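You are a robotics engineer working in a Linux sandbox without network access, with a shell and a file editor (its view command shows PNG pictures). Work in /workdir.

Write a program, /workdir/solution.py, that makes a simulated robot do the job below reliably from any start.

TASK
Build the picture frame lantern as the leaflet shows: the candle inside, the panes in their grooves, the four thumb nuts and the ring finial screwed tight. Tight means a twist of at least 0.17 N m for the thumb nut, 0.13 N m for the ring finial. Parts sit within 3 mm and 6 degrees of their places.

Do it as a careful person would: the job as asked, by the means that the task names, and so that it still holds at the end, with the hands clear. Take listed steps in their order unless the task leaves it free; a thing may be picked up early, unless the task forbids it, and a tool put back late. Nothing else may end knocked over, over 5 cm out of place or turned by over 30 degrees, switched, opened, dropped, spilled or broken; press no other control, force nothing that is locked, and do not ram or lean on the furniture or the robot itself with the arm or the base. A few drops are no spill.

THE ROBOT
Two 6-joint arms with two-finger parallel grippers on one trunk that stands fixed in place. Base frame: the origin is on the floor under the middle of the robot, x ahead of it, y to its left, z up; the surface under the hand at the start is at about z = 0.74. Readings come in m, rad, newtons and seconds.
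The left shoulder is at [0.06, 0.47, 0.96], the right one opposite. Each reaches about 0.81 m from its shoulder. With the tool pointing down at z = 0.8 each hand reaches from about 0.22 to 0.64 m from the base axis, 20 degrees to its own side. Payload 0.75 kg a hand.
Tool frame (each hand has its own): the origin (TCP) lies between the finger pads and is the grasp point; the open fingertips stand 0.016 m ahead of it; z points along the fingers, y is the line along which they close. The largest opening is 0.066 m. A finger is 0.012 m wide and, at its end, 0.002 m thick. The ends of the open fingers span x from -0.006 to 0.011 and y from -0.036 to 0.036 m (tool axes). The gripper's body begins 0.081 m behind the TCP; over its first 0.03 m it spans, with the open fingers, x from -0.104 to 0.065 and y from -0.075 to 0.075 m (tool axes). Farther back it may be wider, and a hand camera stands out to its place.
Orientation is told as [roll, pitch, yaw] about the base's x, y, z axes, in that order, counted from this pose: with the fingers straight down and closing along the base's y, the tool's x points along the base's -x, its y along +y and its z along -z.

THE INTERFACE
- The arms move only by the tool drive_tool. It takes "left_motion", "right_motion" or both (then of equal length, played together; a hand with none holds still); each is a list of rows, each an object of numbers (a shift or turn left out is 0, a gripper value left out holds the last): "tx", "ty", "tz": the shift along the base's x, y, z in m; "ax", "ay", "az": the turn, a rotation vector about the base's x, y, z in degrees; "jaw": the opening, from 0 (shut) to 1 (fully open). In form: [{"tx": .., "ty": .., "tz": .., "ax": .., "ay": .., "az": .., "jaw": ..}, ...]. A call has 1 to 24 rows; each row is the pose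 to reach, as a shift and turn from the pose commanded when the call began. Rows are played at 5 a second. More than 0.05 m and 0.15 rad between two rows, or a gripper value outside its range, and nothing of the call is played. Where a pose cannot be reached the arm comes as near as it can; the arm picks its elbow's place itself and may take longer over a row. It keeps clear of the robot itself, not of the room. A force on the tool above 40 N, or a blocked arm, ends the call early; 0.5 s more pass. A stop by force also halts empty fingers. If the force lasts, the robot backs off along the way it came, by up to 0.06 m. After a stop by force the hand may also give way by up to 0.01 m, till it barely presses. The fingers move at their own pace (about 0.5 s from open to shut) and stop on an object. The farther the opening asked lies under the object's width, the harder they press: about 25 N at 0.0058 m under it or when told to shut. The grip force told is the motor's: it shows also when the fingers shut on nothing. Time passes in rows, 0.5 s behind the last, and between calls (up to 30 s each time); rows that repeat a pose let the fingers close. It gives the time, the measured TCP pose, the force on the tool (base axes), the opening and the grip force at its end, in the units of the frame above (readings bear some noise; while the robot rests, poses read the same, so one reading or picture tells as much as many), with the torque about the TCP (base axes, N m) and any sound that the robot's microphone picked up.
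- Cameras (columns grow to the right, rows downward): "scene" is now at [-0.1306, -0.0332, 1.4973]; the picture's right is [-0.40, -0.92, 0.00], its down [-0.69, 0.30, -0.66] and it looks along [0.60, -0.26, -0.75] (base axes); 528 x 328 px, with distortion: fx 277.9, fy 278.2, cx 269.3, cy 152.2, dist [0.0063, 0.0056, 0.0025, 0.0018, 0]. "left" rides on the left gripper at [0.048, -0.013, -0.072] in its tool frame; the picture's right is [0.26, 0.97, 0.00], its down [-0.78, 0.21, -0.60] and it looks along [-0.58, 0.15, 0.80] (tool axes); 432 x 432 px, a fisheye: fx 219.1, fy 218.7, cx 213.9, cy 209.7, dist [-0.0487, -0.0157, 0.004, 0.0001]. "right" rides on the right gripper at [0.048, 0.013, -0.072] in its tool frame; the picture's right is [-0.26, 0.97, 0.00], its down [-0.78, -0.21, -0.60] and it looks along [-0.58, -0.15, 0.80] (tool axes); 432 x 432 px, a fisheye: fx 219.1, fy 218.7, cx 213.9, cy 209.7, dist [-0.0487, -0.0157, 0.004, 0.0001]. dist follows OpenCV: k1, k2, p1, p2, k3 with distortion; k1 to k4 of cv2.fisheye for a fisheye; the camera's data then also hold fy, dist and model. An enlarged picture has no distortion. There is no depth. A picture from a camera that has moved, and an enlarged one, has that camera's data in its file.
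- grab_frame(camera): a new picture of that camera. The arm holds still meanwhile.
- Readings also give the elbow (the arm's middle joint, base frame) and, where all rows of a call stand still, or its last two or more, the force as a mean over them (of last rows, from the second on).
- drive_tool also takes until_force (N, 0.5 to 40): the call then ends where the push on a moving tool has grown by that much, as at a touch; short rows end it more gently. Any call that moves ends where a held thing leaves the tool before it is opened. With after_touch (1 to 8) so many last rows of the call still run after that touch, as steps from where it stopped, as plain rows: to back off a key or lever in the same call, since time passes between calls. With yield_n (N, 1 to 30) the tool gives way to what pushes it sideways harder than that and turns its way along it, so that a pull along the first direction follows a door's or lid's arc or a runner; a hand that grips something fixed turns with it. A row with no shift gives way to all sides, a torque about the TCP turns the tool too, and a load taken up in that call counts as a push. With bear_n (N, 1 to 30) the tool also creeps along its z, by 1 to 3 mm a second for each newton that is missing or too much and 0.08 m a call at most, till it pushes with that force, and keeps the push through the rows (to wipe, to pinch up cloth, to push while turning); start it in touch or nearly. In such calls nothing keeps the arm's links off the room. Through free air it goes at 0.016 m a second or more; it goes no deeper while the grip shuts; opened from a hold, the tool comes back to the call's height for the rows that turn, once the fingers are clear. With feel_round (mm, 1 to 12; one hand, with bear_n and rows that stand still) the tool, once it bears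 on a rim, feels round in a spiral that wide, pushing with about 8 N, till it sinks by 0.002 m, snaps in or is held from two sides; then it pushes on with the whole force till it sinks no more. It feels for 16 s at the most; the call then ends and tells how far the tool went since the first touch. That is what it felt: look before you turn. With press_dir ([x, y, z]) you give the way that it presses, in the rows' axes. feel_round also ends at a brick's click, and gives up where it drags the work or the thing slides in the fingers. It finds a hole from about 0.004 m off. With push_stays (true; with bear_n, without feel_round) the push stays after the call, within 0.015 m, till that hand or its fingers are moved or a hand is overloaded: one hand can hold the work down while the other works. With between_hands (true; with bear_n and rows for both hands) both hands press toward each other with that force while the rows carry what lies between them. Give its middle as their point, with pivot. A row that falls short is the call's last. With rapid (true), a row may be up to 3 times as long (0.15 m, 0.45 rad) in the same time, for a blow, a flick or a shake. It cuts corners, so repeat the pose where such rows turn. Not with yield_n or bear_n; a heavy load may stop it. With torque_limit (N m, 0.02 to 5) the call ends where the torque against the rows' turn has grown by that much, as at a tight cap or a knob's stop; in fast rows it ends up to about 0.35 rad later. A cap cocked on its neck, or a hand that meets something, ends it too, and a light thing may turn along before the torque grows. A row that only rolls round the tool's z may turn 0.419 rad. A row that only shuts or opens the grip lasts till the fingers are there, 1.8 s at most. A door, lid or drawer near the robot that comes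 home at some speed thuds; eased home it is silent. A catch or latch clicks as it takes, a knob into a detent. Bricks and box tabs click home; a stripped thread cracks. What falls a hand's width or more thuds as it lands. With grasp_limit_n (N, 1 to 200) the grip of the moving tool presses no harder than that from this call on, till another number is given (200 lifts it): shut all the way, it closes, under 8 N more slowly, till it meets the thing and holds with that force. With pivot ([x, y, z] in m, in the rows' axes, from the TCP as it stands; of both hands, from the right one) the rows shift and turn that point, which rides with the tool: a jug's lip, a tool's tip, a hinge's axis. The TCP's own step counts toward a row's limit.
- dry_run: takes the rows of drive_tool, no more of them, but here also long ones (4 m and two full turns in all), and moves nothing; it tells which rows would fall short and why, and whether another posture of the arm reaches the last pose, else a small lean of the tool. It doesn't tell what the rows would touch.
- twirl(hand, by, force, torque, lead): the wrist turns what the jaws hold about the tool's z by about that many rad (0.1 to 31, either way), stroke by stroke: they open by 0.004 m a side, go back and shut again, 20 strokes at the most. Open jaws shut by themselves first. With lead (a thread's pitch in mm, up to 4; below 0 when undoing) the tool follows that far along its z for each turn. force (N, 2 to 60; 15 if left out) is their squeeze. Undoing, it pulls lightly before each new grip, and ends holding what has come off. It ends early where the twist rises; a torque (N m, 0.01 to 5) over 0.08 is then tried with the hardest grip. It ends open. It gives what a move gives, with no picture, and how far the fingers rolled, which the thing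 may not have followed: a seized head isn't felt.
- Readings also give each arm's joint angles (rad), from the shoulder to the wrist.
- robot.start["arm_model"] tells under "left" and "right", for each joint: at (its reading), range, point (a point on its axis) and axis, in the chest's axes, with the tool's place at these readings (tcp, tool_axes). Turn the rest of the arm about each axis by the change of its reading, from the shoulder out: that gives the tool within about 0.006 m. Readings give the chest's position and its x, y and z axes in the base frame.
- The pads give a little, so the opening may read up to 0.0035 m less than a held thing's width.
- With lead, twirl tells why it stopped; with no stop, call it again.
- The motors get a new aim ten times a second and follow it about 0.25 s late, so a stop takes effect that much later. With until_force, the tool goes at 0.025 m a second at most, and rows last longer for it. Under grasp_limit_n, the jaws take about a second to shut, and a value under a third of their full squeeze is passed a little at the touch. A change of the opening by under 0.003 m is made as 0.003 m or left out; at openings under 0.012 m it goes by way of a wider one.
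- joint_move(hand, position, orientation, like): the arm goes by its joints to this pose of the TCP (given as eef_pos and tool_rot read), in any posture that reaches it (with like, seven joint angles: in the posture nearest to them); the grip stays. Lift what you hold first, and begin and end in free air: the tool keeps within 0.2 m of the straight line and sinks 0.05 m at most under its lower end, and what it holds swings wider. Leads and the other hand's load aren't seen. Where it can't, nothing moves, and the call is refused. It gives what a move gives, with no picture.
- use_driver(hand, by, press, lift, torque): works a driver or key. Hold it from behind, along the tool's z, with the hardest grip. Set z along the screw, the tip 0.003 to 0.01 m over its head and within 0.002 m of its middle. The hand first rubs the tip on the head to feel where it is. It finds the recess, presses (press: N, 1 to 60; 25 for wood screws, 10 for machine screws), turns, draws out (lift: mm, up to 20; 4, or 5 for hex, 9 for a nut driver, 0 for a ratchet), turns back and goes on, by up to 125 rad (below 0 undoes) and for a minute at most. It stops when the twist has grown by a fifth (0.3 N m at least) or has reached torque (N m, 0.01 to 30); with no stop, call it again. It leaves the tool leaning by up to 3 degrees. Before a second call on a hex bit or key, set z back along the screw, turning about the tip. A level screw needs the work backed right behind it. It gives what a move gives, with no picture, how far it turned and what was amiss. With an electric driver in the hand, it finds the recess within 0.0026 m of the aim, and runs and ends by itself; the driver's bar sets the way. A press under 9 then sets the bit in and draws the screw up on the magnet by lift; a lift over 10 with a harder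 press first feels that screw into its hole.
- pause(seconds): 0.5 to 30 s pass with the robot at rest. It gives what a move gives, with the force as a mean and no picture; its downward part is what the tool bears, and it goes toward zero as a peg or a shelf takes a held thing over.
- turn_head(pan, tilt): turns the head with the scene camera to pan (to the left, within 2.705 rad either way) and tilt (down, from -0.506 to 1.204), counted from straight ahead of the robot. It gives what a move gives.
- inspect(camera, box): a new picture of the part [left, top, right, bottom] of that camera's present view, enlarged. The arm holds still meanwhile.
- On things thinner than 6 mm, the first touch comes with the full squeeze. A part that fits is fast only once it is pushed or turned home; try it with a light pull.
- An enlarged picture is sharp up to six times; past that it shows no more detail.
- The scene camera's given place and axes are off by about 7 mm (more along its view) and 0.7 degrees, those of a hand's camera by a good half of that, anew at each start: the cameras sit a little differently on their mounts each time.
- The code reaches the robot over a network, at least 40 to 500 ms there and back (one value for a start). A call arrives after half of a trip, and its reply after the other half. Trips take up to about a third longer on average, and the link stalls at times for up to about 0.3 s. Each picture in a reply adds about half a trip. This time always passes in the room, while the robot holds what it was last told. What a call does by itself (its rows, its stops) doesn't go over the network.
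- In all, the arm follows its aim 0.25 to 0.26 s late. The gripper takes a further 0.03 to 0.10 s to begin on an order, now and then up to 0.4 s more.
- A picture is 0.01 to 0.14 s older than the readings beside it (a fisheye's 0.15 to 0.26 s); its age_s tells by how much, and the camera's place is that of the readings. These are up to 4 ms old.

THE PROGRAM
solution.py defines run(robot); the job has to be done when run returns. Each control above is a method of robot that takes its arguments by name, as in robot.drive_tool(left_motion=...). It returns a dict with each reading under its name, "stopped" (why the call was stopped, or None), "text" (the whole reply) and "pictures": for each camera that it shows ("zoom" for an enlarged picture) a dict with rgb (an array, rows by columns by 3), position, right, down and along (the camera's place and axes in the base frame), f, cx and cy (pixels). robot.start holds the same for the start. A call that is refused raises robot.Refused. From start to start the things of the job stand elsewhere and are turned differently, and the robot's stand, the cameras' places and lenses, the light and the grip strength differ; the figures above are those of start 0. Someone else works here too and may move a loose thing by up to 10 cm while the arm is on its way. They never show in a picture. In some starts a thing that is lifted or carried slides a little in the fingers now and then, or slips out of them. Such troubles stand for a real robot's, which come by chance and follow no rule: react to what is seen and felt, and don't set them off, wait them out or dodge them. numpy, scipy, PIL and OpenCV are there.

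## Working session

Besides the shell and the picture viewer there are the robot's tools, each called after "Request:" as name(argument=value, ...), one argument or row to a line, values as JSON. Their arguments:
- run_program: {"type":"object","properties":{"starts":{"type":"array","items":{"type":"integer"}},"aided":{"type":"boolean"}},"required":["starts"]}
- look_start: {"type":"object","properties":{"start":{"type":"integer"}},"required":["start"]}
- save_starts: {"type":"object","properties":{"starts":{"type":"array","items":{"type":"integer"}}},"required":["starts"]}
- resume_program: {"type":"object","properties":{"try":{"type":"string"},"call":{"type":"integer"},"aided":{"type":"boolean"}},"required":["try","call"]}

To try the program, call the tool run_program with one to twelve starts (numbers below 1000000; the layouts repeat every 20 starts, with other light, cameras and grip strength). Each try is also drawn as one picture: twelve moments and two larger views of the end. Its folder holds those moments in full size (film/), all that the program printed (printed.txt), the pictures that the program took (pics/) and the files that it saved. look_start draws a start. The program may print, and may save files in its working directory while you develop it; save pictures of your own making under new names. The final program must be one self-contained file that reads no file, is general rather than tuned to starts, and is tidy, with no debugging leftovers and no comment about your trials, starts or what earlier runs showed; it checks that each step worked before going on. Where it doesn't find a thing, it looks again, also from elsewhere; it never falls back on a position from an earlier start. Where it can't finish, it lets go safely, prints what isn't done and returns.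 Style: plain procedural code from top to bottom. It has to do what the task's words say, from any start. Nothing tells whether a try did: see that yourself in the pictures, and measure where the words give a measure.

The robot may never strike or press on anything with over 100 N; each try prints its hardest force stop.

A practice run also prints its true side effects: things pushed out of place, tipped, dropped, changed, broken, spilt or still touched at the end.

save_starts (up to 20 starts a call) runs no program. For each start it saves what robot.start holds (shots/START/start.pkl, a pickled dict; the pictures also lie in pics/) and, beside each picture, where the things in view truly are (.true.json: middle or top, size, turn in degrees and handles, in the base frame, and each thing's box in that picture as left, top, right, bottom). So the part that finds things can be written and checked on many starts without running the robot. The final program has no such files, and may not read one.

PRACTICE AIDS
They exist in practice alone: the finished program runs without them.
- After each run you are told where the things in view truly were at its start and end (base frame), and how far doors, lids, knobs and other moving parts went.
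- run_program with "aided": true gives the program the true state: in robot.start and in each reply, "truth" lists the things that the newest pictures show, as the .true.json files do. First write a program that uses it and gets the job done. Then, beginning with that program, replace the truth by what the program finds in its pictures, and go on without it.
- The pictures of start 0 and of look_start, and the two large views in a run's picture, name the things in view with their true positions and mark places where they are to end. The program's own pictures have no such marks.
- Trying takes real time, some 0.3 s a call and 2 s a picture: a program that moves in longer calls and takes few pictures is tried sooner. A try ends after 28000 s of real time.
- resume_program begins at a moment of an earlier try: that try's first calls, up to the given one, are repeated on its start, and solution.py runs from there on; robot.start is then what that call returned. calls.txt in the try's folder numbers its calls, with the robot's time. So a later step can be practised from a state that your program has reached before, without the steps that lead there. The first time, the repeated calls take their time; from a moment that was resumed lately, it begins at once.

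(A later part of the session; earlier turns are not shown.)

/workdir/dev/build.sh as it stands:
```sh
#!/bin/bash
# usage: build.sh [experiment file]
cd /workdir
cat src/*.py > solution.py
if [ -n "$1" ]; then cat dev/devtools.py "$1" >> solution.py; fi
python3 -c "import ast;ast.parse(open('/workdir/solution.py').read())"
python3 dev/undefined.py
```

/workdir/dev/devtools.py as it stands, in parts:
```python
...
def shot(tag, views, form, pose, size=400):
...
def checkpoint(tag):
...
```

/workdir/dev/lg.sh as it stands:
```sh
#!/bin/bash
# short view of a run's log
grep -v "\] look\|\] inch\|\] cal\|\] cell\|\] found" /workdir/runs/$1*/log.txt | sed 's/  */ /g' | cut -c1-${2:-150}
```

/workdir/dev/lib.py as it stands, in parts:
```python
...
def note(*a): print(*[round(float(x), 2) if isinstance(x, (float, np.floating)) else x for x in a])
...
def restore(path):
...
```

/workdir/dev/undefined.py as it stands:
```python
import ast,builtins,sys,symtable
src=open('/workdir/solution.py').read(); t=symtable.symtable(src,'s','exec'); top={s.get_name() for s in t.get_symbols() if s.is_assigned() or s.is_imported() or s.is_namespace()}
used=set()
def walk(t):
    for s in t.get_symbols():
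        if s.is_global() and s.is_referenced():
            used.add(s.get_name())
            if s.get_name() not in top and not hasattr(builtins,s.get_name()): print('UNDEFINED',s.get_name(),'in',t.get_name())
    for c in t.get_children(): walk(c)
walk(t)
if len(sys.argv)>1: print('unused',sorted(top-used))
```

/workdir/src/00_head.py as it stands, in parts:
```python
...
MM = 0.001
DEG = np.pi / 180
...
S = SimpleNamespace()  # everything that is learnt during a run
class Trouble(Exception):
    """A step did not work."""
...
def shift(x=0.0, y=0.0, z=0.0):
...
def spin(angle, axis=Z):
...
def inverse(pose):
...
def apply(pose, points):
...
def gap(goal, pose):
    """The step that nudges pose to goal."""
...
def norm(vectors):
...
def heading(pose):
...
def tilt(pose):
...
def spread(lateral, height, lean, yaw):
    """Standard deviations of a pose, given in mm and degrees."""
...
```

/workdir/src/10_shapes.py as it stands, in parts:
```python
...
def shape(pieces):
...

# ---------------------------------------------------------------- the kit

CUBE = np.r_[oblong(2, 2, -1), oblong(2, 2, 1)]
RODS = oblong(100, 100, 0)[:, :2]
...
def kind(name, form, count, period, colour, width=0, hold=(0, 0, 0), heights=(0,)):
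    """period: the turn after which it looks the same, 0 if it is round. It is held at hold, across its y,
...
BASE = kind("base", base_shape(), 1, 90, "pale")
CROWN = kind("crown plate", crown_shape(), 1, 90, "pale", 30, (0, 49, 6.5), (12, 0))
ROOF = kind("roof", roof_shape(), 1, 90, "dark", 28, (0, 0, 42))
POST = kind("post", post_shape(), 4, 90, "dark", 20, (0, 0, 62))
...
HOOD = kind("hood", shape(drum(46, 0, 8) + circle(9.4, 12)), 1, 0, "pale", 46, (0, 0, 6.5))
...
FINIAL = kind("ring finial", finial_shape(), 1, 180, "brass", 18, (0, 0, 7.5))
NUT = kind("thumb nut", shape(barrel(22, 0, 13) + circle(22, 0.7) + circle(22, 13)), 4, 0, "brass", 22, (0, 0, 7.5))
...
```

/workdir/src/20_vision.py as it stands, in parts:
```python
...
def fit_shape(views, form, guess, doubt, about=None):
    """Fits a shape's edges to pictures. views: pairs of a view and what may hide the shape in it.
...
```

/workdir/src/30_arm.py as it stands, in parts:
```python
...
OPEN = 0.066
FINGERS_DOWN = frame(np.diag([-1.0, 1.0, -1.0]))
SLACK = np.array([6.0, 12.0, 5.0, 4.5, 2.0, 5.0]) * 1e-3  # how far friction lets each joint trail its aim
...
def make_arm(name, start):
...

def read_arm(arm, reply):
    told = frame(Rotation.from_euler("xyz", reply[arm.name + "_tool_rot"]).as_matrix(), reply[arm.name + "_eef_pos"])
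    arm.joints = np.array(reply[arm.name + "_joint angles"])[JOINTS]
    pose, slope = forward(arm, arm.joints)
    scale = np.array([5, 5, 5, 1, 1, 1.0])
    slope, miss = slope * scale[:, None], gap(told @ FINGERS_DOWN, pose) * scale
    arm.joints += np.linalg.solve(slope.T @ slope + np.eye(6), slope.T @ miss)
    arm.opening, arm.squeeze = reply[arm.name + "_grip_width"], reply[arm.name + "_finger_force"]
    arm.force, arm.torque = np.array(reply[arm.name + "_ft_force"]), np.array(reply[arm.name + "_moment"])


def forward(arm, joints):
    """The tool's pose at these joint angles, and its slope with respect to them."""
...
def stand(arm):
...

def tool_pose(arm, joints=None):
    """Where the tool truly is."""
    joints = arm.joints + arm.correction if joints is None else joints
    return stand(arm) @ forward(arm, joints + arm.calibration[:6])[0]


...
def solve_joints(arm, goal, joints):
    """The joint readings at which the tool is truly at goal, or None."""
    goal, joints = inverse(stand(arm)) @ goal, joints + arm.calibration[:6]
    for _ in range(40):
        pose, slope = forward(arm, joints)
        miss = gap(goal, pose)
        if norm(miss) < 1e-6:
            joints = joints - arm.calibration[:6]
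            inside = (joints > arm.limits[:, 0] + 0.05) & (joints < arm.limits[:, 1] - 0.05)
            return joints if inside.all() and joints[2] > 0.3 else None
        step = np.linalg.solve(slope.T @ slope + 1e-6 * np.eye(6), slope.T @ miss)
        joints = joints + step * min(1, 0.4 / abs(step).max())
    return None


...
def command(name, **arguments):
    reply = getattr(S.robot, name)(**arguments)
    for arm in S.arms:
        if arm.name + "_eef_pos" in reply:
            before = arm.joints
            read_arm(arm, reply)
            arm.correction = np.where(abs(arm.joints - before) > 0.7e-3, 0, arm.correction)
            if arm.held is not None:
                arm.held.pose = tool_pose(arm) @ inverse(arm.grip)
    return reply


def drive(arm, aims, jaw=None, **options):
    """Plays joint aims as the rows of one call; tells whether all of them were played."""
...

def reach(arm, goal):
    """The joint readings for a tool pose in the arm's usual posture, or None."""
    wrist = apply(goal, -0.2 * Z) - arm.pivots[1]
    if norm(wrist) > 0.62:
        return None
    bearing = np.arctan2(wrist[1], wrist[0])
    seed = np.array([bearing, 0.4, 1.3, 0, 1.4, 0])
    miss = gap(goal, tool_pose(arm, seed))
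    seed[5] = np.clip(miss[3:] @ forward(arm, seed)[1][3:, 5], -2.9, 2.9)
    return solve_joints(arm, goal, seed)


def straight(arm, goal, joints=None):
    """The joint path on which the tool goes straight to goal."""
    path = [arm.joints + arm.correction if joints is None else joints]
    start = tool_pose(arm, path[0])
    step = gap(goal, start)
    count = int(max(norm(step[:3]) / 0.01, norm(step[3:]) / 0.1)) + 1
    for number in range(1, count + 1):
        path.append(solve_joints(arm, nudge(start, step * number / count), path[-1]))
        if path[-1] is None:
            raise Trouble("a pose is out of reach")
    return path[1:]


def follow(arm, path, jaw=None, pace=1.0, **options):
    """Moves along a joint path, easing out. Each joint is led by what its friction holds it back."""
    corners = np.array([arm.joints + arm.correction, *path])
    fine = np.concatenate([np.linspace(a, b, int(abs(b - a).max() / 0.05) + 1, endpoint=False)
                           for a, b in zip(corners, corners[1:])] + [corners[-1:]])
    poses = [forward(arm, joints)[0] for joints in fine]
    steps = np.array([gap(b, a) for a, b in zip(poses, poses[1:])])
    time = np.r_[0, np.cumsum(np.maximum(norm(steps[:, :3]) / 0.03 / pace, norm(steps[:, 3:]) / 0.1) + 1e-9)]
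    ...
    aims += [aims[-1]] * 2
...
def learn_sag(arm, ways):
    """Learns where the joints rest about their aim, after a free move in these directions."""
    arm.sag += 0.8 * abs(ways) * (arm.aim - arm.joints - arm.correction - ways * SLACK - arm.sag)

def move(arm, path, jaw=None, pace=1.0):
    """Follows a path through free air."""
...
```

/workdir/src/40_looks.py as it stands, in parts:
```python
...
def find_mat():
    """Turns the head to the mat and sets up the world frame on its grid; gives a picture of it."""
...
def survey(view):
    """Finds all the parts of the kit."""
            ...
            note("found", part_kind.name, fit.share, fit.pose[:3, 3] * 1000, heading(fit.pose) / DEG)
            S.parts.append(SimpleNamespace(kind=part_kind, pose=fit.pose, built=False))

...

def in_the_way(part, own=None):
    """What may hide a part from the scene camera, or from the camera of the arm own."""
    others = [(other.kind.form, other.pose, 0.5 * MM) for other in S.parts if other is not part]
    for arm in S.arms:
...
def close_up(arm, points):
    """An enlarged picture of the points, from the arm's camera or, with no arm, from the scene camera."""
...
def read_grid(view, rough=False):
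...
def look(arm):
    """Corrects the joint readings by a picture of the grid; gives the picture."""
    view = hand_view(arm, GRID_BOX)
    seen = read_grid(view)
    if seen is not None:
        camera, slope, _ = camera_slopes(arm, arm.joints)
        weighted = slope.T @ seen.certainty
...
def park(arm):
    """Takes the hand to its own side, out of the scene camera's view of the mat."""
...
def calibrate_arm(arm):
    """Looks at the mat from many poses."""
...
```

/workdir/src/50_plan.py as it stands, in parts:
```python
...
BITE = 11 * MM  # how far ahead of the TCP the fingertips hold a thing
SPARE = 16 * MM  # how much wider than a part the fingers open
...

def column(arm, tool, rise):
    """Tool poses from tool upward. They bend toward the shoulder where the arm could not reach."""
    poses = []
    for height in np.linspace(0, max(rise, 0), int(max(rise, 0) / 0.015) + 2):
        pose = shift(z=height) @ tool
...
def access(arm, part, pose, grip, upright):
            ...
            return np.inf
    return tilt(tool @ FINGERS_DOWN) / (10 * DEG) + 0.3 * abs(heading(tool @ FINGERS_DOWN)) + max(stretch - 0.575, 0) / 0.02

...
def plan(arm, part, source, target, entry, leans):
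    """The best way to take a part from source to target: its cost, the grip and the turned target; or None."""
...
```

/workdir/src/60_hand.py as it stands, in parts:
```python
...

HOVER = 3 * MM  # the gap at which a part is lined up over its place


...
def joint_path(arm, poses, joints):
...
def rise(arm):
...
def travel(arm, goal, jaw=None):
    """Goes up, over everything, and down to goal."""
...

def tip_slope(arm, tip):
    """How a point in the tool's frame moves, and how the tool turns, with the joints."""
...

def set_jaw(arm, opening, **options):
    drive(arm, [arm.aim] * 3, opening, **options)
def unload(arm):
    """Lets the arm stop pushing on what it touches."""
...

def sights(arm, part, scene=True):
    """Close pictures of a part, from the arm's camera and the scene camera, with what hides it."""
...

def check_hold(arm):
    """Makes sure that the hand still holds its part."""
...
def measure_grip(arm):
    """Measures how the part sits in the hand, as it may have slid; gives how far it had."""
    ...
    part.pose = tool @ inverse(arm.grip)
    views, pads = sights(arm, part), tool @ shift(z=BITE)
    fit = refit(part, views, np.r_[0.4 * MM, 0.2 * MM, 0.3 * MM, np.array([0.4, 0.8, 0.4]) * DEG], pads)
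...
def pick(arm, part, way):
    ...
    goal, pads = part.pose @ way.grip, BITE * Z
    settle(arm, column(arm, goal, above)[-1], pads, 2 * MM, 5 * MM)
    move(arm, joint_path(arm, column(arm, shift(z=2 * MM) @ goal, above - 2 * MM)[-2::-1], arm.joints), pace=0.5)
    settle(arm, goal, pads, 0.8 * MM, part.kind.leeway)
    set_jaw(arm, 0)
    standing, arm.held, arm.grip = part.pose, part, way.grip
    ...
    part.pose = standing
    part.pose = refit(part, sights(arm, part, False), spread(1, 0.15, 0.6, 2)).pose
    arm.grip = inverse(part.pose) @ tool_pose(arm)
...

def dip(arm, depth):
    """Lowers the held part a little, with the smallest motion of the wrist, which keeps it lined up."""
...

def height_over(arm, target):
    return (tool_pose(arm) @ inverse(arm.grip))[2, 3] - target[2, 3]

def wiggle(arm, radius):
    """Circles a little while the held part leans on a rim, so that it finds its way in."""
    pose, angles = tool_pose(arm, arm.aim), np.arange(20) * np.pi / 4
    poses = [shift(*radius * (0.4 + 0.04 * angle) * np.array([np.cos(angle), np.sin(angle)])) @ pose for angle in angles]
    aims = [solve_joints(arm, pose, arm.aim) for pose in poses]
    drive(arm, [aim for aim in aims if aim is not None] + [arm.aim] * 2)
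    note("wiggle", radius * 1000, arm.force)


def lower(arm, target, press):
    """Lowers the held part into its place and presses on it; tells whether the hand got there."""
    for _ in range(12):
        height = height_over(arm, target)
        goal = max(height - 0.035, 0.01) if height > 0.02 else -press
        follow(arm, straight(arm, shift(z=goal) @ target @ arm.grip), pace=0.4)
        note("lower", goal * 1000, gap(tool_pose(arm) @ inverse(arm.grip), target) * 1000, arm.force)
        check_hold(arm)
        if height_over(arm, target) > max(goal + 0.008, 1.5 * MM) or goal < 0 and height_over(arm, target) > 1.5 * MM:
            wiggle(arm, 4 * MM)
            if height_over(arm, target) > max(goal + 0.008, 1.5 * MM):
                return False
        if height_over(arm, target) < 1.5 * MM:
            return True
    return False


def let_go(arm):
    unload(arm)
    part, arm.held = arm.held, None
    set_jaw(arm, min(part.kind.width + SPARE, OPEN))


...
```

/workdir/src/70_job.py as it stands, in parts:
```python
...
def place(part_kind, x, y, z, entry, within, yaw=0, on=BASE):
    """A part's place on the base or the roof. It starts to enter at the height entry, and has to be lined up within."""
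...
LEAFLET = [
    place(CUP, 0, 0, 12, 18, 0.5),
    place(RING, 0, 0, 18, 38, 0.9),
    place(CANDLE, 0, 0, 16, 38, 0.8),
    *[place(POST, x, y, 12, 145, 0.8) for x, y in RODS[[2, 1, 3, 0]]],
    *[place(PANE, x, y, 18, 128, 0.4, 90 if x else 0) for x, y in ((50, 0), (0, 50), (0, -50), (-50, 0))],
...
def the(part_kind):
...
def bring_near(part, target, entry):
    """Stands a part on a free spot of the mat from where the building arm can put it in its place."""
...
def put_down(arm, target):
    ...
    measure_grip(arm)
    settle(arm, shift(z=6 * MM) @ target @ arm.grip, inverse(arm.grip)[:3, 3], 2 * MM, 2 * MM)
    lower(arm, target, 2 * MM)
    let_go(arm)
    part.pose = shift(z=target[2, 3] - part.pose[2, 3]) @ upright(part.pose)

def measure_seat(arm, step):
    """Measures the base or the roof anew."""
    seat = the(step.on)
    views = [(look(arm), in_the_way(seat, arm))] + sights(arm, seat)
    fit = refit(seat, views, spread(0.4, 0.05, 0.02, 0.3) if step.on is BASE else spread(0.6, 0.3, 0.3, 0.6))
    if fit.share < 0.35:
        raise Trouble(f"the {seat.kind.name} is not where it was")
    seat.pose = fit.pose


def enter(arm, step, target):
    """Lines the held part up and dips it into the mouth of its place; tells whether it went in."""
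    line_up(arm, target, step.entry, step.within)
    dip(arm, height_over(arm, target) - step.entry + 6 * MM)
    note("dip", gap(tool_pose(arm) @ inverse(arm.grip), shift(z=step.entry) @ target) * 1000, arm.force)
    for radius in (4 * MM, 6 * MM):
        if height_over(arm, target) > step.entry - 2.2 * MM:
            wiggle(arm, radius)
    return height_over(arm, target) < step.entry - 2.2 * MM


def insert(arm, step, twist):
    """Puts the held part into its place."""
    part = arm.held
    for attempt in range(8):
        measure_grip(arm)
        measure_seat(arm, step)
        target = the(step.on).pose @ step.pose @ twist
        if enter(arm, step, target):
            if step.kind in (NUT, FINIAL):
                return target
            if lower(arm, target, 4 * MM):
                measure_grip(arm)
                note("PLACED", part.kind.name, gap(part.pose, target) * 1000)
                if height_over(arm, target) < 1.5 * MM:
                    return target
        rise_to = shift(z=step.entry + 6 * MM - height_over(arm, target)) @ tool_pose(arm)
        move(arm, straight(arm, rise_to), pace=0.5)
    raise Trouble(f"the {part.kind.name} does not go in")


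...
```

View /tmp/m.png

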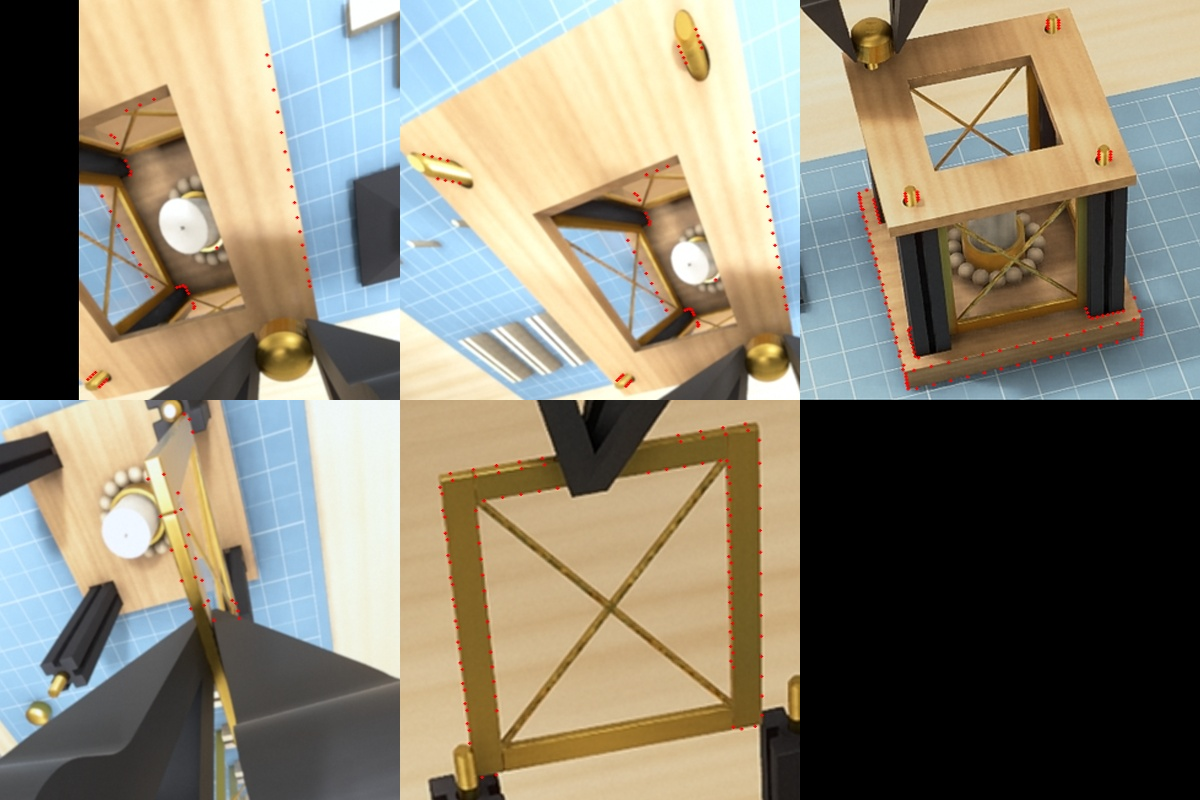

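```bash
cd /workdir; cat > dev/e7.py <<'E'
def run(robot):
    S.robot=robot
    S.arms=[make_arm(n,robot.start) for n in('left','right')]
    for arm in S.arms: park(arm)
    arm=S.arms[1]; rng=np.random.default_rng(0); tip=shift(z=0.11)
    for name,p in (('A',(0.503,-0.147,0.975)),('B',(0.42,-0.17,0.985))):
        goal=shift(*p)@FINGERS_DOWN; q0=reach(arm,goal); move(arm,[reach(arm,shift(-0.02,-0.02,0.02)@goal),q0])
        for speed in (1.5,3,6):
          for bias in (1,):
            E=[]
            for k in range(9):
                L=rng.uniform(10,20)*MM; g=shift(*rng.normal(size=2)*MM,0.016-L)@goal; n=int(L/MM/speed)+1
                qs=joint_path(arm,[shift(z=L*(1-i/n))@g for i in range(n+1)],q0); ways=np.sign(qs[-1]-qs[0]); ways[[0,3,5]]=1
                b=np.array([-5,0,0,-10,0,-10])*1e-3
                rows=[qs[0]+b-ways*SLACK]*3+[q+ways*SLACK+b*max(1-i/n*1.6,0) for i,q in enumerate(qs)]
                drive(arm,rows+[rows[-1]])
                E.append(np.r_[gap(tool_pose(arm)@tip,g@tip),(arm.joints-qs[-1])]*1000)
            E=np.array(E); note(name,speed,'mean',E.mean(0)[:6],'std',E.std(0))
    print(round(time.time()-_T0),_N)
E
dev/build.sh dev/e7.py
```

```text
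(no output)
```

Request:
run_program(
  starts=[2,3],
)

```text
start 2: the program ran to its end; ended at 189 s after 59 calls; force stops 0; side effects: none; picture: runs/021_start2/film.png
truly, at the start (base frame, m): candle cup middle [0.353, 0.108, 0.759], turned -90.0 degrees; beaded ring middle [0.383, 0.008, 0.761], turned -90.0 degrees; unlit candle middle [0.353, 0.188, 0.776], turned -90.0 degrees; grooved post middle [0.368, -0.297, 0.804], turned -90.0 degrees; framed pane middle [0.488, -0.316, 0.8], turned 0.0 degrees; grooved post middle [0.368, -0.357, 0.804], turned -90.0 degrees; framed pane middle [0.488, -0.371, 0.8], turned 0.0 degrees; grooved post middle [0.368, -0.417, 0.804], turned -90.0 degrees; framed pane middle [0.488, -0.426, 0.8], turned 0.0 degrees; grooved post middle [0.368, -0.477, 0.804], turned -90.0 degrees; framed pane middle [0.488, -0.481, 0.8], turned 0.0 degrees; lantern crown plate middle [0.478, 0.158, 0.762], turned -90.0 degrees; lantern roof middle [0.498, 0.008, 0.781], turned -90.0 degrees; round hood middle [0.288, 0.008, 0.752], turned -90.0 degrees; thumb nut middle [0.283, -0.297, 0.754], turned -90.0 degrees; thumb nut middle [0.283, -0.357, 0.754], turned -90.0 degrees
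truly, at the end (base frame, m): candle cup middle [0.353, 0.108, 0.759], turned -90.0 degrees; beaded ring middle [0.383, 0.008, 0.761], turned -90.0 degrees; unlit candle middle [0.353, 0.188, 0.776], turned -90.0 degrees; grooved post middle [0.368, -0.297, 0.804], turned -90.0 degrees; framed pane middle [0.488, -0.316, 0.8], turned 0.0 degrees; grooved post middle [0.368, -0.357, 0.804], turned -90.0 degrees; framed pane middle [0.488, -0.371, 0.8], turned 0.0 degrees; grooved post middle [0.368, -0.417, 0.804], turned -90.0 degrees; framed pane middle [0.488, -0.426, 0.8], turned 0.0 degrees; grooved post middle [0.368, -0.477, 0.804], turned -90.0 degrees; framed pane middle [0.488, -0.481, 0.8], turned 0.0 degrees; lantern crown plate middle [0.478, 0.158, 0.762], turned -90.0 degrees; lantern roof middle [0.498, 0.008, 0.781], turned -90.0 degrees; round hood middle [0.288, 0.008, 0.752], turned -90.0 degrees; thumb nut middle [0.283, -0.297, 0.754], turned -90.0 degrees; thumb nut middle [0.283, -0.357, 0.754], turned -90.0 degrees
104 [59, 188.7, 0]

start 3: the program ran to its end; ended at 171 s after 59 calls; force stops 0; side effects: none; picture: runs/021_start3/film.png
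truly, at the start (base frame, m): candle cup middle [0.353, 0.108, 0.759], turned -90.0 degrees; beaded ring middle [0.383, 0.008, 0.761], turned -90.0 degrees; unlit candle middle [0.353, 0.188, 0.776], turned -90.0 degrees; grooved post middle [0.368, -0.297, 0.804], turned -90.0 degrees; framed pane middle [0.488, -0.316, 0.8], turned 0.0 degrees; grooved post middle [0.368, -0.357, 0.804], turned -90.0 degrees; framed pane middle [0.488, -0.371, 0.8], turned 0.0 degrees; grooved post middle [0.368, -0.417, 0.804], turned -90.0 degrees; framed pane middle [0.488, -0.426, 0.8], turned 0.0 degrees; grooved post middle [0.368, -0.477, 0.804], turned -90.0 degrees; framed pane middle [0.488, -0.481, 0.8], turned 0.0 degrees; lantern crown plate middle [0.478, 0.158, 0.762], turned -90.0 degrees; lantern roof middle [0.498, 0.008, 0.781], turned -90.0 degrees; round hood middle [0.288, 0.008, 0.752], turned -90.0 degrees; thumb nut middle [0.283, -0.297, 0.754], turned -90.0 degrees; thumb nut middle [0.283, -0.357, 0.754], turned -90.0 degrees
truly, at the end (base frame, m): candle cup middle [0.353, 0.108, 0.759], turned -90.0 degrees; beaded ring middle [0.383, 0.008, 0.761], turned -90.0 degrees; unlit candle middle [0.353, 0.188, 0.776], turned -90.0 degrees; grooved post middle [0.368, -0.297, 0.804], turned -90.0 degrees; framed pane middle [0.488, -0.316, 0.8], turned 0.0 degrees; grooved post middle [0.368, -0.357, 0.804], turned -90.0 degrees; framed pane middle [0.488, -0.371, 0.8], turned 0.0 degrees; grooved post middle [0.368, -0.417, 0.804], turned -90.0 degrees; framed pane middle [0.488, -0.426, 0.8], turned 0.0 degrees; grooved post middle [0.368, -0.477, 0.804], turned -90.0 degrees; framed pane middle [0.488, -0.481, 0.8], turned 0.0 degrees; lantern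 crown plate middle [0.478, 0.158, 0.762], turned -90.0 degrees; lantern roof middle [0.498, 0.008, 0.781], turned -90.0 degrees; round hood middle [0.288, 0.008, 0.752], turned -90.0 degrees; thumb nut middle [0.283, -0.297, 0.754], turned -90.0 degrees; thumb nut middle [0.283, -0.357, 0.754], turned -90.0 degrees
95 [59, 170.8, 0]
```

```bash
cd /workdir; cat runs/021*/log.txt | sed 's/  */ /g'
```

```text
[13 50s] A 1.5 mean [ -1.33 -1.07 -10.24 -14.51 9.91 0.05] std [0.66 0.6 0.47 3.12 1.11 1.59 1.04 3.63 6.18 2.82 3.9 1.32]
[22 77s] A 3 mean [ -1.4 -1.1 -10.52 -15.32 10.58 0.33] std [0.59 0.77 0.93 2.53 2.1 1.35 0.7 3.36 6.58 2.5 4.95 1.56]
[31 100s] A 6 mean [ -1.08 -1.16 -11.22 -15.34 9.78 -0.23] std [0.54 0.72 0.42 2.39 1.02 0.91 1.02 3.92 8.19 2.42 4.34 0.95]
[41 140s] B 1.5 mean [ -1.21 -1.43 -6.14 -13.77 5.31 1.43] std [0.61 0.37 0.59 2.09 1.95 0.85 1.53 1.72 3.69 1.87 3.6 2.14]
[50 166s] B 3 mean [ -0.79 -1.32 -5.49 -12.57 4.01 1.73] std [0.65 0.58 0.41 1.89 2.77 1.83 0.68 2.52 4.67 2.76 3.96 1.93]
[59 189s] B 6 mean [ -0.68 -2.01 -5.53 -13.02 4.8 1.95] std [0.53 0.49 0.42 1.5 1.48 2.19 1. 2.52 2.99 1.45 1.85 2.22]
[13 47s] A 1.5 mean [ -1.3 0.65 -9.98 -11.78 8.25 4.54] std [0.47 0.46 0.66 2.47 2.12 2.29 0.79 4.99 9.94 2.58 6.22 2.4 ]
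[22 71s] A 3 mean [ -1.36 0.67 -9.47 -11.51 7.73 4.08] std [0.46 0.54 0.77 2.93 1.35 0.87 0.78 4.43 8.59 2.69 5.4 1.31]
[31 90s] A 6 mean [ -1.39 0.08 -10.12 -11.4 8.9 3.92] std [0.46 0.6 0.61 2. 1.22 2.04 0.99 4.22 8.76 1.5 5.24 2. ]
[41 128s] B 1.5 mean [-1.36 0.58 -5.85 -9.01 3.72 3.66] std [0.7 0.97 0.73 2.63 2.26 1.58 0.97 1.64 3.36 3.02 2.97 1.79]
[50 152s] B 3 mean [ -1.53 0.49 -5.12 -10.02 4.48 3.34] std [0.72 0.97 0.54 3.12 2.47 1.12 1.16 2.23 2.86 3.34 2.78 1.24]
[59 171s] B 6 mean [ -1.08 -0.16 -5.22 -10.48 2.04 4.37] std [0.4 0.38 0.56 1.81 2.62 0.76 1.32 2.58 4.48 2.44 4.03 1.42]
```

```bash
cd /workdir; cp -r src /tmp/src_before_swoop; python3 - <<'E'
def sub(f,a,b,n=1):
    s=open(f).read(); assert a in s,(f,a); open(f,'w').write(s.replace(a,b))
f='src/30_arm.py'
sub(f,'''    joints = arm.joints + arm.correction if joints is None else joints
    return stand(arm) @ forward(arm, joints + arm.calibration[:6])[0]''','''    return stand(arm) @ forward(arm, (arm.joints if joints is None else joints) + zeros(arm))[0]''')
sub(f,'def tool_pose(','def zeros(arm):\n    return arm.calibration[:6] + arm.correction\n\n\ndef tool_pose(')
sub(f,'inverse(stand(arm)) @ goal, joints + arm.calibration[:6]','inverse(stand(arm)) @ goal, joints + zeros(arm)')
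sub(f,'joints = joints - arm.calibration[:6]','joints = joints - zeros(arm)')
sub(f,'''            before = arm.joints
            read_arm(arm, reply)
            arm.correction = np.where(abs(arm.joints - before) > 0.7e-3, 0, arm.correction)
''','''            read_arm(arm, reply)
''')
sub(f,'path = [arm.joints + arm.correction if joints is None else joints]','path = [arm.joints]')
sub(f,'def straight(arm, goal, joints=None):','def straight(arm, goal):')
sub(f,'[arm.joints + arm.correction, *path]','[arm.joints, *path]')
sub(f,'arm.sag += 0.8 * abs(ways) * (arm.aim - arm.joints - arm.correction - ways * SLACK - arm.sag)','arm.sag += 0.75 * abs(ways) * (arm.aim - arm.joints - ways * SLACK - arm.sag)')
sub(f,'def reach(arm','''def take_over(arm):
    """Rows count from the commanded pose. A move to a stated pose, the present one, makes that known."""
    pose, arm.aim = forward(arm, arm.joints)[0], arm.joints.copy()
    orientation = Rotation.from_matrix((pose @ FINGERS_DOWN)[:3, :3]).as_euler("xyz")
    reply = command("joint_move", hand=arm.name, position=pose[:3, 3].tolist(), orientation=orientation.tolist(),
            like=np.insert(arm.joints, 2, 0).tolist())
    note("take_over", (arm.aim - arm.joints) * 1000, [l for l in reply["text"].split("\\n") if not l.startswith(("left", "right", "chest", "head"))])


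def reach(arm''')
f='src/50_plan.py'
sub(f,'def column(arm, tool, rise):','def column(arm, tool, rise, spacing=0.015):')
sub(f,'int(max(rise, 0) / 0.015) + 2','int(max(rise, 0) / spacing) + 2')
sub(f,'max(stretch - 0.575, 0) / 0.02','max(stretch - 0.57, 0) / 0.008')
f='src/10_shapes.py'
sub(f,'''

# ---------------------------------------------------------------- the kit''','''

def joined(parts):
    """One shape of several parts, in the frame of the first."""
    pieces = []
    for part in parts:
        pose, form = inverse(parts[0].pose) @ part.pose, part.kind.form
        edges = form.edges
        pieces += [np.c_[apply(pose, edges[:, :3]) / MM, edges[:, 3:6] @ pose[:3, :3].T, edges[:, 6:] / MM]]
        pieces += [ConvexHull(apply(pose, hull) / MM) for hull in form.hulls]
    return shape(pieces)


# ---------------------------------------------------------------- the kit''')
f='src/40_looks.py'
sub(f,'''def in_the_way(part, own=None):
    """What may hide a part from the scene camera, or from the camera of the arm own."""
    others = [(other.kind.form, other.pose, 0.5 * MM) for other in S.parts if other is not part]''','''def in_the_way(parts, own=None):
    """What may hide some parts from the scene camera, or from the camera of the arm own."""
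    others = [(other.kind.form, other.pose, 0.5 * MM) for other in S.parts if all(other is not p for p in parts)]''')
s=open('src/60_hand.py').read()
a=s.index('def tip_slope'); b=s.index('def set_jaw')
s=s[:a]+'''def swoop(arm, goal, height):
    """Comes down on goal from a height above it, and gives the side from which each joint arrived.

    Small steps make the joints stick and jump. A brisk descent, with a run-up also for the joints that
    it hardly turns, lands in the same place each time.
    """
    path = np.array(joint_path(arm, column(arm, goal, height, 5.5 * MM), arm.joints))[::-1]
    total = path[-1] - path[0]
    ways = np.where(abs(total) < 0.25 * abs(RUN_UP) * height / DROP, np.sign(RUN_UP), np.sign(total))
    run_up = ways * np.maximum(abs(RUN_UP) - ways * total * min(DROP / height, 1), 0)
    path[:2] -= np.outer([1, 0.5], run_up)
    back = path[0] - arm.joints
    top = np.where(abs(back) < 1e-3, arm.aim, path[0] + arm.sag + np.sign(back) * SLACK)
    count = int(max(norm(gap(tool_pose(arm, top), tool_pose(arm, arm.aim)) / [0.015, 0.015, 0.015, 0.1, 0.1, 0.1]), 1))
    aims = [*np.linspace(arm.aim, top, count + 1)[1:], top, *(path + arm.sag + ways * SLACK)]
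    for first in range(0, len(aims), 23):
        if not drive(arm, aims[first:first + 23] + aims[first:first + 23][-1:]):
            raise Trouble(f"the {arm.name} arm was stopped on its way")
    return ways


def settle(arm, goal, tip, within, level, height=DROP):
    """Comes down on goal until a point in the tool's frame lands there, within so much sideways and level in height."""
    for attempt in range(4):
        learn_sag(arm, swoop(arm, goal, DROP if attempt else height))
        miss, ease = gap(goal @ shift(*tip), tool_pose(arm) @ shift(*tip)), 1 + attempt / 4
        note("settle", attempt, miss * 1000, arm.sag * 1000)
        if norm(miss[:2]) < within * ease and abs(miss[2]) < level * ease and norm(miss[3:]) < 0.02 * ease:
            return


'''+s[b:]
s=s.replace('''HOVER = 3 * MM  # the gap at which a part is lined up over its place
''','''HOVER = 3.5 * MM  # the gap at which a part is lined up over its place
DROP = 10 * MM  # the length of a short descent
RUN_UP = np.array([5, 8, 8, -10, 8, 10]) * 1e-3
''')
a=s.index('def sights('); b=s.index('def check_hold')
s=s[:a]+'''def sights(arm, parts, scene=True):
    """Close pictures of parts, from the arm's camera and the scene camera, with what hides them."""
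    points = np.concatenate([apply(part.pose, part.kind.form.corners) for part in parts])
    points = np.r_[points + 5 * MM, points - 5 * MM]
    views = [(close_up(arm, points), in_the_way(parts, arm))]
    return views + [(close_up(None, points), in_the_way(parts))] if scene else views


def refit(part, views, doubt, about=None):
    doubt = doubt * [1, 1, 1, 1, 1, 1 if part.kind.period else 1e-3]
    fit = fit_shape(views, part.kind.form, part.pose, doubt, about)
    note("fit", part.kind.name, fit.shares, gap(fit.pose, part.pose) * 1000)
    shot(part.kind.name, views, part.kind.form, fit.pose)
    return fit


'''+s[b:]
s=s.replace('sights(arm, part)','sights(arm, [part])').replace('sights(arm, part, False)','sights(arm, [part], False)')
a=s.index('    settle(arm, column(arm, goal, above)[-1]'); b=s.index('    set_jaw(arm, 0)')
s=s[:a]+'''    top = column(arm, goal, above)[-1]
    if norm(gap(top @ shift(*pads), tool_pose(arm) @ shift(*pads))[:2]) > 2.5 * MM:
        settle(arm, top, pads, 2 * MM, 4 * MM)
    settle(arm, goal, pads, 1.0 * MM, part.kind.leeway, above)
'''+s[b:]
a=s.index('def dip('); b=s.index('def height_over')
s=s[:a]+s[b:]
a=s.index('def wiggle(')
s=s[:a]+'''def wiggle(arm, radius):
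    """Circles a little while the held part leans lightly on a rim, so that it finds its way in."""
    pose, angles = shift(z=-5 * MM) @ tool_pose(arm), np.arange(20) * np.pi / 4
    poses = [spin(angle)[:3, 0] * radius * (0.5 + 0.033 * angle) for angle in angles] + [np.zeros(3)] * 2
    aims = [solve_joints(arm, shift(*aside) @ pose, arm.joints) for aside in poses]
    drive(arm, [arm.joints + arm.sag] + [aim + arm.sag for aim in aims if aim is not None])
    note("wiggle", radius * 1000, arm.force)


def lower(arm, target):
    """Lowers the held part into its place and presses on it; tells whether the hand got there."""
    wiggled = False
    while height_over(arm, target) > 1.2 * MM:
        height = height_over(arm, target)
        goal = max(height - 0.035, 0.01) if height > 0.018 else -3 * MM
        follow(arm, straight(arm, shift(z=goal) @ target @ arm.grip), pace=0.4)
        note("lower", goal * 1000, gap(tool_pose(arm) @ inverse(arm.grip), target) * 1000, arm.force)
        check_hold(arm)
        if height_over(arm, target) > (goal + 6 * MM if goal > 0 else 1.2 * MM):
            if wiggled:
                return False
            wiggle(arm, 4 * MM)
            wiggled = True
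    return True


def let_go(arm):
    unload(arm)
    part, arm.held = arm.held, None
    set_jaw(arm, min(part.kind.width + SPARE, OPEN))
'''
open('src/60_hand.py','w').write(s)

s=open('src/70_job.py').read()
s=s.replace("    lower(arm, target, 2 * MM)\n","    lower(arm, target)\n").replace("    settle(arm, shift(z=6 * MM) @ target @ arm.grip, inverse(arm.grip)[:3, 3], 2 * MM, 2 * MM)\n","    swoop(arm, shift(z=-2 * MM) @ target @ arm.grip, 0.017)\n")
a=s.index('def measure_seat(')
s=s[:a]+'''def measure_seat(arm, step):
    """Measures anew where the lantern stands, or the roof on it."""
    built = [part for part in S.parts if part.built]
    parts = [the(ROOF)] if step.on is ROOF else [part for part in built if part.kind in (BASE, POST, CROWN)]
    views, form, before = sights(arm, parts), joined(parts), parts[0].pose
    fit = fit_shape(views, form, before, spread(1.5, 0.5, 0.3, 1.5) if step.on is ROOF else spread(1.5, 0.05, 0.02, 1.5))
    note("seat", fit.shares, gap(fit.pose, before) * 1000)
    shot("seat", views, form, fit.pose)
    if fit.share < 0.35:
        raise Trouble(f"the {parts[0].kind.name} is not where it was")
    for part in built if step.on is BASE else [part for part in built if part.kind in (ROOF, HOOD)]:
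        part.pose = fit.pose @ inverse(before) @ part.pose


def enter(arm, step, target, rehearse):
    """Lines the held part up and dips it into the mouth of its place; tells whether it went in."""
    if rehearse:
        settle(arm, shift(z=step.entry + HOVER) @ target @ arm.grip, inverse(arm.grip)[:3, 3], 2 * step.within, 2 * MM)
    goal = max(step.entry - 6 * MM, -2 * MM) if step.entry > 0.01 or step.kind in (NUT, FINIAL) else -2 * MM
    swoop(arm, shift(z=goal) @ target @ arm.grip, step.entry + HOVER + DROP - goal)
    note("dip", gap(tool_pose(arm) @ inverse(arm.grip), shift(z=step.entry) @ target) * 1000, arm.force)
    return height_over(arm, target) < step.entry - (1.5 * MM if step.kind in (NUT, FINIAL) else 3 * MM)


def insert(arm, step, twist):
    """Puts the held part into its place, or onto the start of its thread; gives that place."""
    part, chance = arm.held, np.random.default_rng(0)
    for attempt in range(6):
        measure_grip(arm)
        measure_seat(arm, step)
        target = the(step.on).pose @ step.pose @ twist
        aside = shift(*chance.normal(size=2) * min(attempt, 2) * 0.35 * MM)
        if enter(arm, step, aside @ target, True) or enter(arm, step, inverse(aside) @ target, False):
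            if step.kind in (NUT, FINIAL):
                return target
            if lower(arm, target):
                measure_grip(arm)
                note("PLACED", part.kind.name, gap(part.pose, target) * 1000)
                if height_over(arm, target) < 1.5 * MM:
                    return target
        clear = column(arm, tool_pose(arm), step.entry + 8 * MM - height_over(arm, target))
        move(arm, joint_path(arm, clear[1:], arm.joints), pace=0.6)
    raise Trouble(f"the {part.kind.name} does not go in")


def roll(arm, angle, rate, sink=0.0, **options):
    """Rolls the wrist by angle at rate a row, pressing down by sink; tells whether it got all the way."""
    start = arm.joints + arm.sag
    if sink:
        step = solve_joints(arm, shift(z=-sink) @ tool_pose(arm), arm.joints) - arm.joints
        start = start + step + np.sign(step) * SLACK * (abs(step) > 1e-3)
    count = int(np.ceil(abs(angle) / rate))
    aims = [start + np.eye(6)[5] * angle * number / count for number in range(count + 1)]
    done = drive(arm, aims, **options)
    note("roll", round(angle, 2), done, arm.joints[5], arm.torque, arm.force, arm.opening * 1000, arm.squeeze)
    return done


def screw(arm, step, target):
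    part, grip = arm.held, arm.grip
    stroke = part.kind.period or 5.5
    wide = 2 * abs(part.kind.form.corners[:, 0]).max() + 0.012
    def state(tag):
        note(tag, gap(tool_pose(arm) @ inverse(grip), target) * 1000)
    def regrip(back, opening):
        arm.held = None
        set_jaw(arm, wide)
        state("open")
        roll(arm, -back, 0.4)
        set_jaw(arm, opening)
    for number in range(22):
        span = min(stroke, 2.9 - arm.joints[5])
        free = roll(arm, span, 0.4 if height_over_grip(arm, grip, target) > 1.5 * MM else 0.25, 1.5 * MM, torque_limit=0.1)
        state("stroke")
        if not free:
            break
        regrip(span, part.kind.width - 3.5 * MM)
    for limit in (0.15, 0.2, 0.25):
        if arm.joints[5] > 1.8:
            regrip(np.pi, 0)
        set_jaw(arm, 0)
        roll(arm, 1.0, 0.05, 3 * MM, torque_limit=limit)
        state("tight")
    arm.held = None
    set_jaw(arm, wide)
    look(arm)
    part.pose = target @ spin(heading(tool_pose(arm) @ inverse(grip)) - heading(target))
    fit = refit(part, sights(arm, [part]), spread(2, 2, 0.5, 5))
    note("SCREWED", gap(fit.pose, target) * 1000)
    measure_seat(arm, step)


def height_over_grip(arm, grip, target):
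    return (tool_pose(arm) @ inverse(grip))[2, 3] - target[2, 3]


def install(step):
    arm, threaded = S.builder, step.kind in (NUT, FINIAL)
    part = min((part for part in S.parts if part.kind is step.kind and not part.built),
               key=lambda part: norm(part.pose[:3, 3] - the(BASE).pose[:3, 3]))
    target = the(step.on).pose @ step.pose
    way = plan(arm, part, part.pose, target, step.entry, (0,) if threaded else (0, 10, 20))
    if way is None:
        bring_near(part, target, step.entry)
        way = plan(arm, part, part.pose, target, step.entry, (0,) if threaded else (0, 10, 20, 30))
    note("PLAN", part.kind.name, way.cost, heading(way.source @ way.grip @ FINGERS_DOWN) / DEG, heading(way.target @ way.grip @ FINGERS_DOWN) / DEG, tilt(way.grip @ FINGERS_DOWN) / DEG)
    pick(arm, part, way)
    if threaded:
        way.target = way.target @ spin(reach(arm, way.target @ way.grip)[5] + 2.6)
    travel(arm, column(arm, way.target @ arm.grip, step.entry + 0.008)[-1])
    checkpoint("hover")
    target = insert(arm, step, inverse(target) @ way.target)
    part.pose, part.built = target, True
    if threaded:
        checkpoint("screw")
        screw(arm, step, target)
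        rise(arm)
        take_over(arm)
    else:
        let_go(arm)
        part.pose = target
        rise(arm)
'''
open('src/70_job.py','w').write(s)
sub('src/40_looks.py',"pose=fit.pose, built=False","pose=fit.pose, built=part_kind is BASE")
sub('src/40_looks.py',"    seen = read_grid(view)\n    if seen is not None:\n        camera","    seen = read_grid(view)\n    if seen is not None:\n        camera")
E
cat > dev/e4.py <<'E'
def run(robot):
    S.robot=robot
    cfg=eval(open('/workdir/dev/cfg.txt').read())
    if cfg.get('from'): restore(cfg['from'])
    else:
        S.misprint=np.zeros((2,200))
        S.arms=[make_arm(n,robot.start) for n in('left','right')]
        for arm in S.arms: take_over(arm); park(arm)
        survey(find_mat())
        for arm in S.arms: calibrate_arm(arm); park(arm)
    S.builder=S.arms[1]; S.done=getattr(S,'done',0)
    try:
        while S.done<cfg['until']:
            checkpoint(f'step{S.done}'); install(LEAFLET[S.done]); S.done+=1
        checkpoint(f'step{S.done}')
    except Trouble as e: print('TROUBLE',e); note('TROUBLE',e)
    print(round(time.time()-_T0),_N)
E
grep -n "correction" src/*.py; echo "{'from':None,'until':19}" > dev/cfg.txt; dev/build.sh dev/e4.py
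```

```text
src/30_arm.py:19:        calibration=np.zeros(18), sightings=[], correction=np.zeros(6), sag=np.zeros(6),
src/30_arm.py:55:    return arm.calibration[:6] + arm.correction
src/40_looks.py:248:        correction = np.linalg.solve(total, weighted @ gap(seen.pose, camera))
src/40_looks.py:249:        note("look", correction * 1000, len(seen.miss), seen.miss.std() * 1000)
src/40_looks.py:250:        if abs(correction).max() < 0.02:
src/40_looks.py:251:            arm.correction = correction
src/40_looks.py:260:    arm.correction = np.zeros(6)
```

```bash
cd /workdir; cat > dev/e8.py <<'E'
def run(robot):
    S.robot=robot
    S.arms=[make_arm(n,robot.start) for n in('left','right')]
    for arm in S.arms: take_over(arm); park(arm)
    arm=S.arms[1]; goal=shift(0.503,-0.097,0.915)@spin(3.3)@FINGERS_DOWN
    move(arm,joint_path(arm,column(arm,goal,0.05),reach(arm,goal))[::-1]); note(arm.joints)
    settle(arm,goal,BITE*Z,0.1*MM,1*MM)
    for k in range(2):
        roll(arm,5.5,0.4,0,torque_limit=0.1); note(gap(tool_pose(arm),goal)*1000,(arm.aim-arm.joints)*1000)
        roll(arm,-5.5,0.4); note(gap(tool_pose(arm),goal)*1000,(arm.aim-arm.joints)*1000)
    roll(arm,1,0.05,0,torque_limit=0.1)
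    print(round(time.time()-_T0),_N)
E
dev/build.sh dev/e8.py
```

```text
(no output)
```

Request:
run_program(
  starts=[2],
)

```text
start 2: the program ran to its end; ended at 55 s after 17 calls; force stops 0; side effects: none; picture: runs/022_start2/film.png
truly, at the start (base frame, m): candle cup middle [0.353, 0.108, 0.759], turned -90.0 degrees; beaded ring middle [0.383, 0.008, 0.761], turned -90.0 degrees; unlit candle middle [0.353, 0.188, 0.776], turned -90.0 degrees; grooved post middle [0.368, -0.297, 0.804], turned -90.0 degrees; framed pane middle [0.488, -0.316, 0.8], turned 0.0 degrees; grooved post middle [0.368, -0.357, 0.804], turned -90.0 degrees; framed pane middle [0.488, -0.371, 0.8], turned 0.0 degrees; grooved post middle [0.368, -0.417, 0.804], turned -90.0 degrees; framed pane middle [0.488, -0.426, 0.8], turned 0.0 degrees; grooved post middle [0.368, -0.477, 0.804], turned -90.0 degrees; framed pane middle [0.488, -0.481, 0.8], turned 0.0 degrees; lantern crown plate middle [0.478, 0.158, 0.762], turned -90.0 degrees; lantern roof middle [0.498, 0.008, 0.781], turned -90.0 degrees; round hood middle [0.288, 0.008, 0.752], turned -90.0 degrees; thumb nut middle [0.283, -0.297, 0.754], turned -90.0 degrees; thumb nut middle [0.283, -0.357, 0.754], turned -90.0 degrees
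truly, at the end (base frame, m): candle cup middle [0.353, 0.108, 0.759], turned -90.0 degrees; beaded ring middle [0.383, 0.008, 0.761], turned -90.0 degrees; unlit candle middle [0.353, 0.188, 0.776], turned -90.0 degrees; grooved post middle [0.368, -0.297, 0.804], turned -90.0 degrees; framed pane middle [0.488, -0.316, 0.8], turned 0.0 degrees; grooved post middle [0.368, -0.357, 0.804], turned -90.0 degrees; framed pane middle [0.488, -0.371, 0.8], turned 0.0 degrees; grooved post middle [0.368, -0.417, 0.804], turned -90.0 degrees; framed pane middle [0.488, -0.426, 0.8], turned 0.0 degrees; grooved post middle [0.368, -0.477, 0.804], turned -90.0 degrees; framed pane middle [0.488, -0.481, 0.8], turned 0.0 degrees; lantern crown plate middle [0.478, 0.158, 0.762], turned -90.0 degrees; lantern roof middle [0.498, 0.008, 0.781], turned -90.0 degrees; round hood middle [0.288, 0.008, 0.752], turned -90.0 degrees; thumb nut middle [0.283, -0.297, 0.754], turned -90.0 degrees; thumb nut middle [0.283, -0.357, 0.754], turned -90.0 degrees
35 [17, 55.1, 0]
```

```bash
cd /workdir; dev/lg.sh 022 200
```

```text
[1 1s] take_over [ -0.38 -11.35 -5.87 0.3 0.83 0.47] ['time_s: 0.9']
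[4 10s] take_over [-0.44 -3.53 -2.08 0.25 -0.41 0.77] ['time_s: 9.5']
[8 25s] [ 0.7 0.99 0.5 0. 1.67 -2.61]
[9 27s] settle 0 [ -0.55 3.06 12.53 13.48 -16.75 5.16] [ -0.57 -15.39 -18.41 -0.32 6.17 -2.19]
[10 29s] settle 1 [-0.94 0.87 4.36 9.5 -3.57 -2.2 ] [ -0.29 -28.69 -3.53 3.44 -2.04 0.19]
[11 32s] settle 2 [ 0.91 0.49 -0.41 2.51 -3.47 1.18] [ -0.48 -28.13 -3.59 3.2 -5.74 -0.91]
[12 34s] settle 3 [0.64 0.07 0.84 1.61 0.32 2.83] [ -1.33 -24.35 -13.03 4.28 -0.67 -3.77]
[13 38s] roll 5.5 True 2.88 [-0.03 0.01 0.02] [ 0.2 0. -1.6] 66.1 0.0
[13 38s] [ -1.49 -0.28 -4.75 0.23 7.06 799.62] [ -0.62 -23.91 -26.99 -0.04 7.2 15.77]
[14 42s] roll -5.5 True -2.62 [ 0.05 -0.02 -0.05] [-3.6 -3.6 -0.4] 66.1 0.0
[14 42s] [-1.7 0.93 -1.88 3.97 6.44 16.37] [ -1.54 -25.14 -1.91 -0.05 -6.97 -4.52]
[15 46s] roll 5.5 True 2.87 [0.01 0.06 0.06] [0.2 0. 0.3] 66.1 0.0
[15 46s] [ -1.25 1.89 1.86 10.92 -1.61 814.59] [ -1.14 -24.1 -0.97 1.1 -5.95 11.04]
[16 50s] roll -5.5 True -2.63 [-0.04 0.02 -0.05] [3.6 4.1 0.8] 66.1 0.1
[16 50s] [-1.1 3.07 3.13 17.18 1.23 28.2 ] [ -1.29 -23.77 -9.98 0.51 1.02 -7.39]
[17 55s] roll 1 True -1.64 [ 0.01 -0.05 0.01] [-1.7 -1.7 -0.8] 66.1 0.1
```

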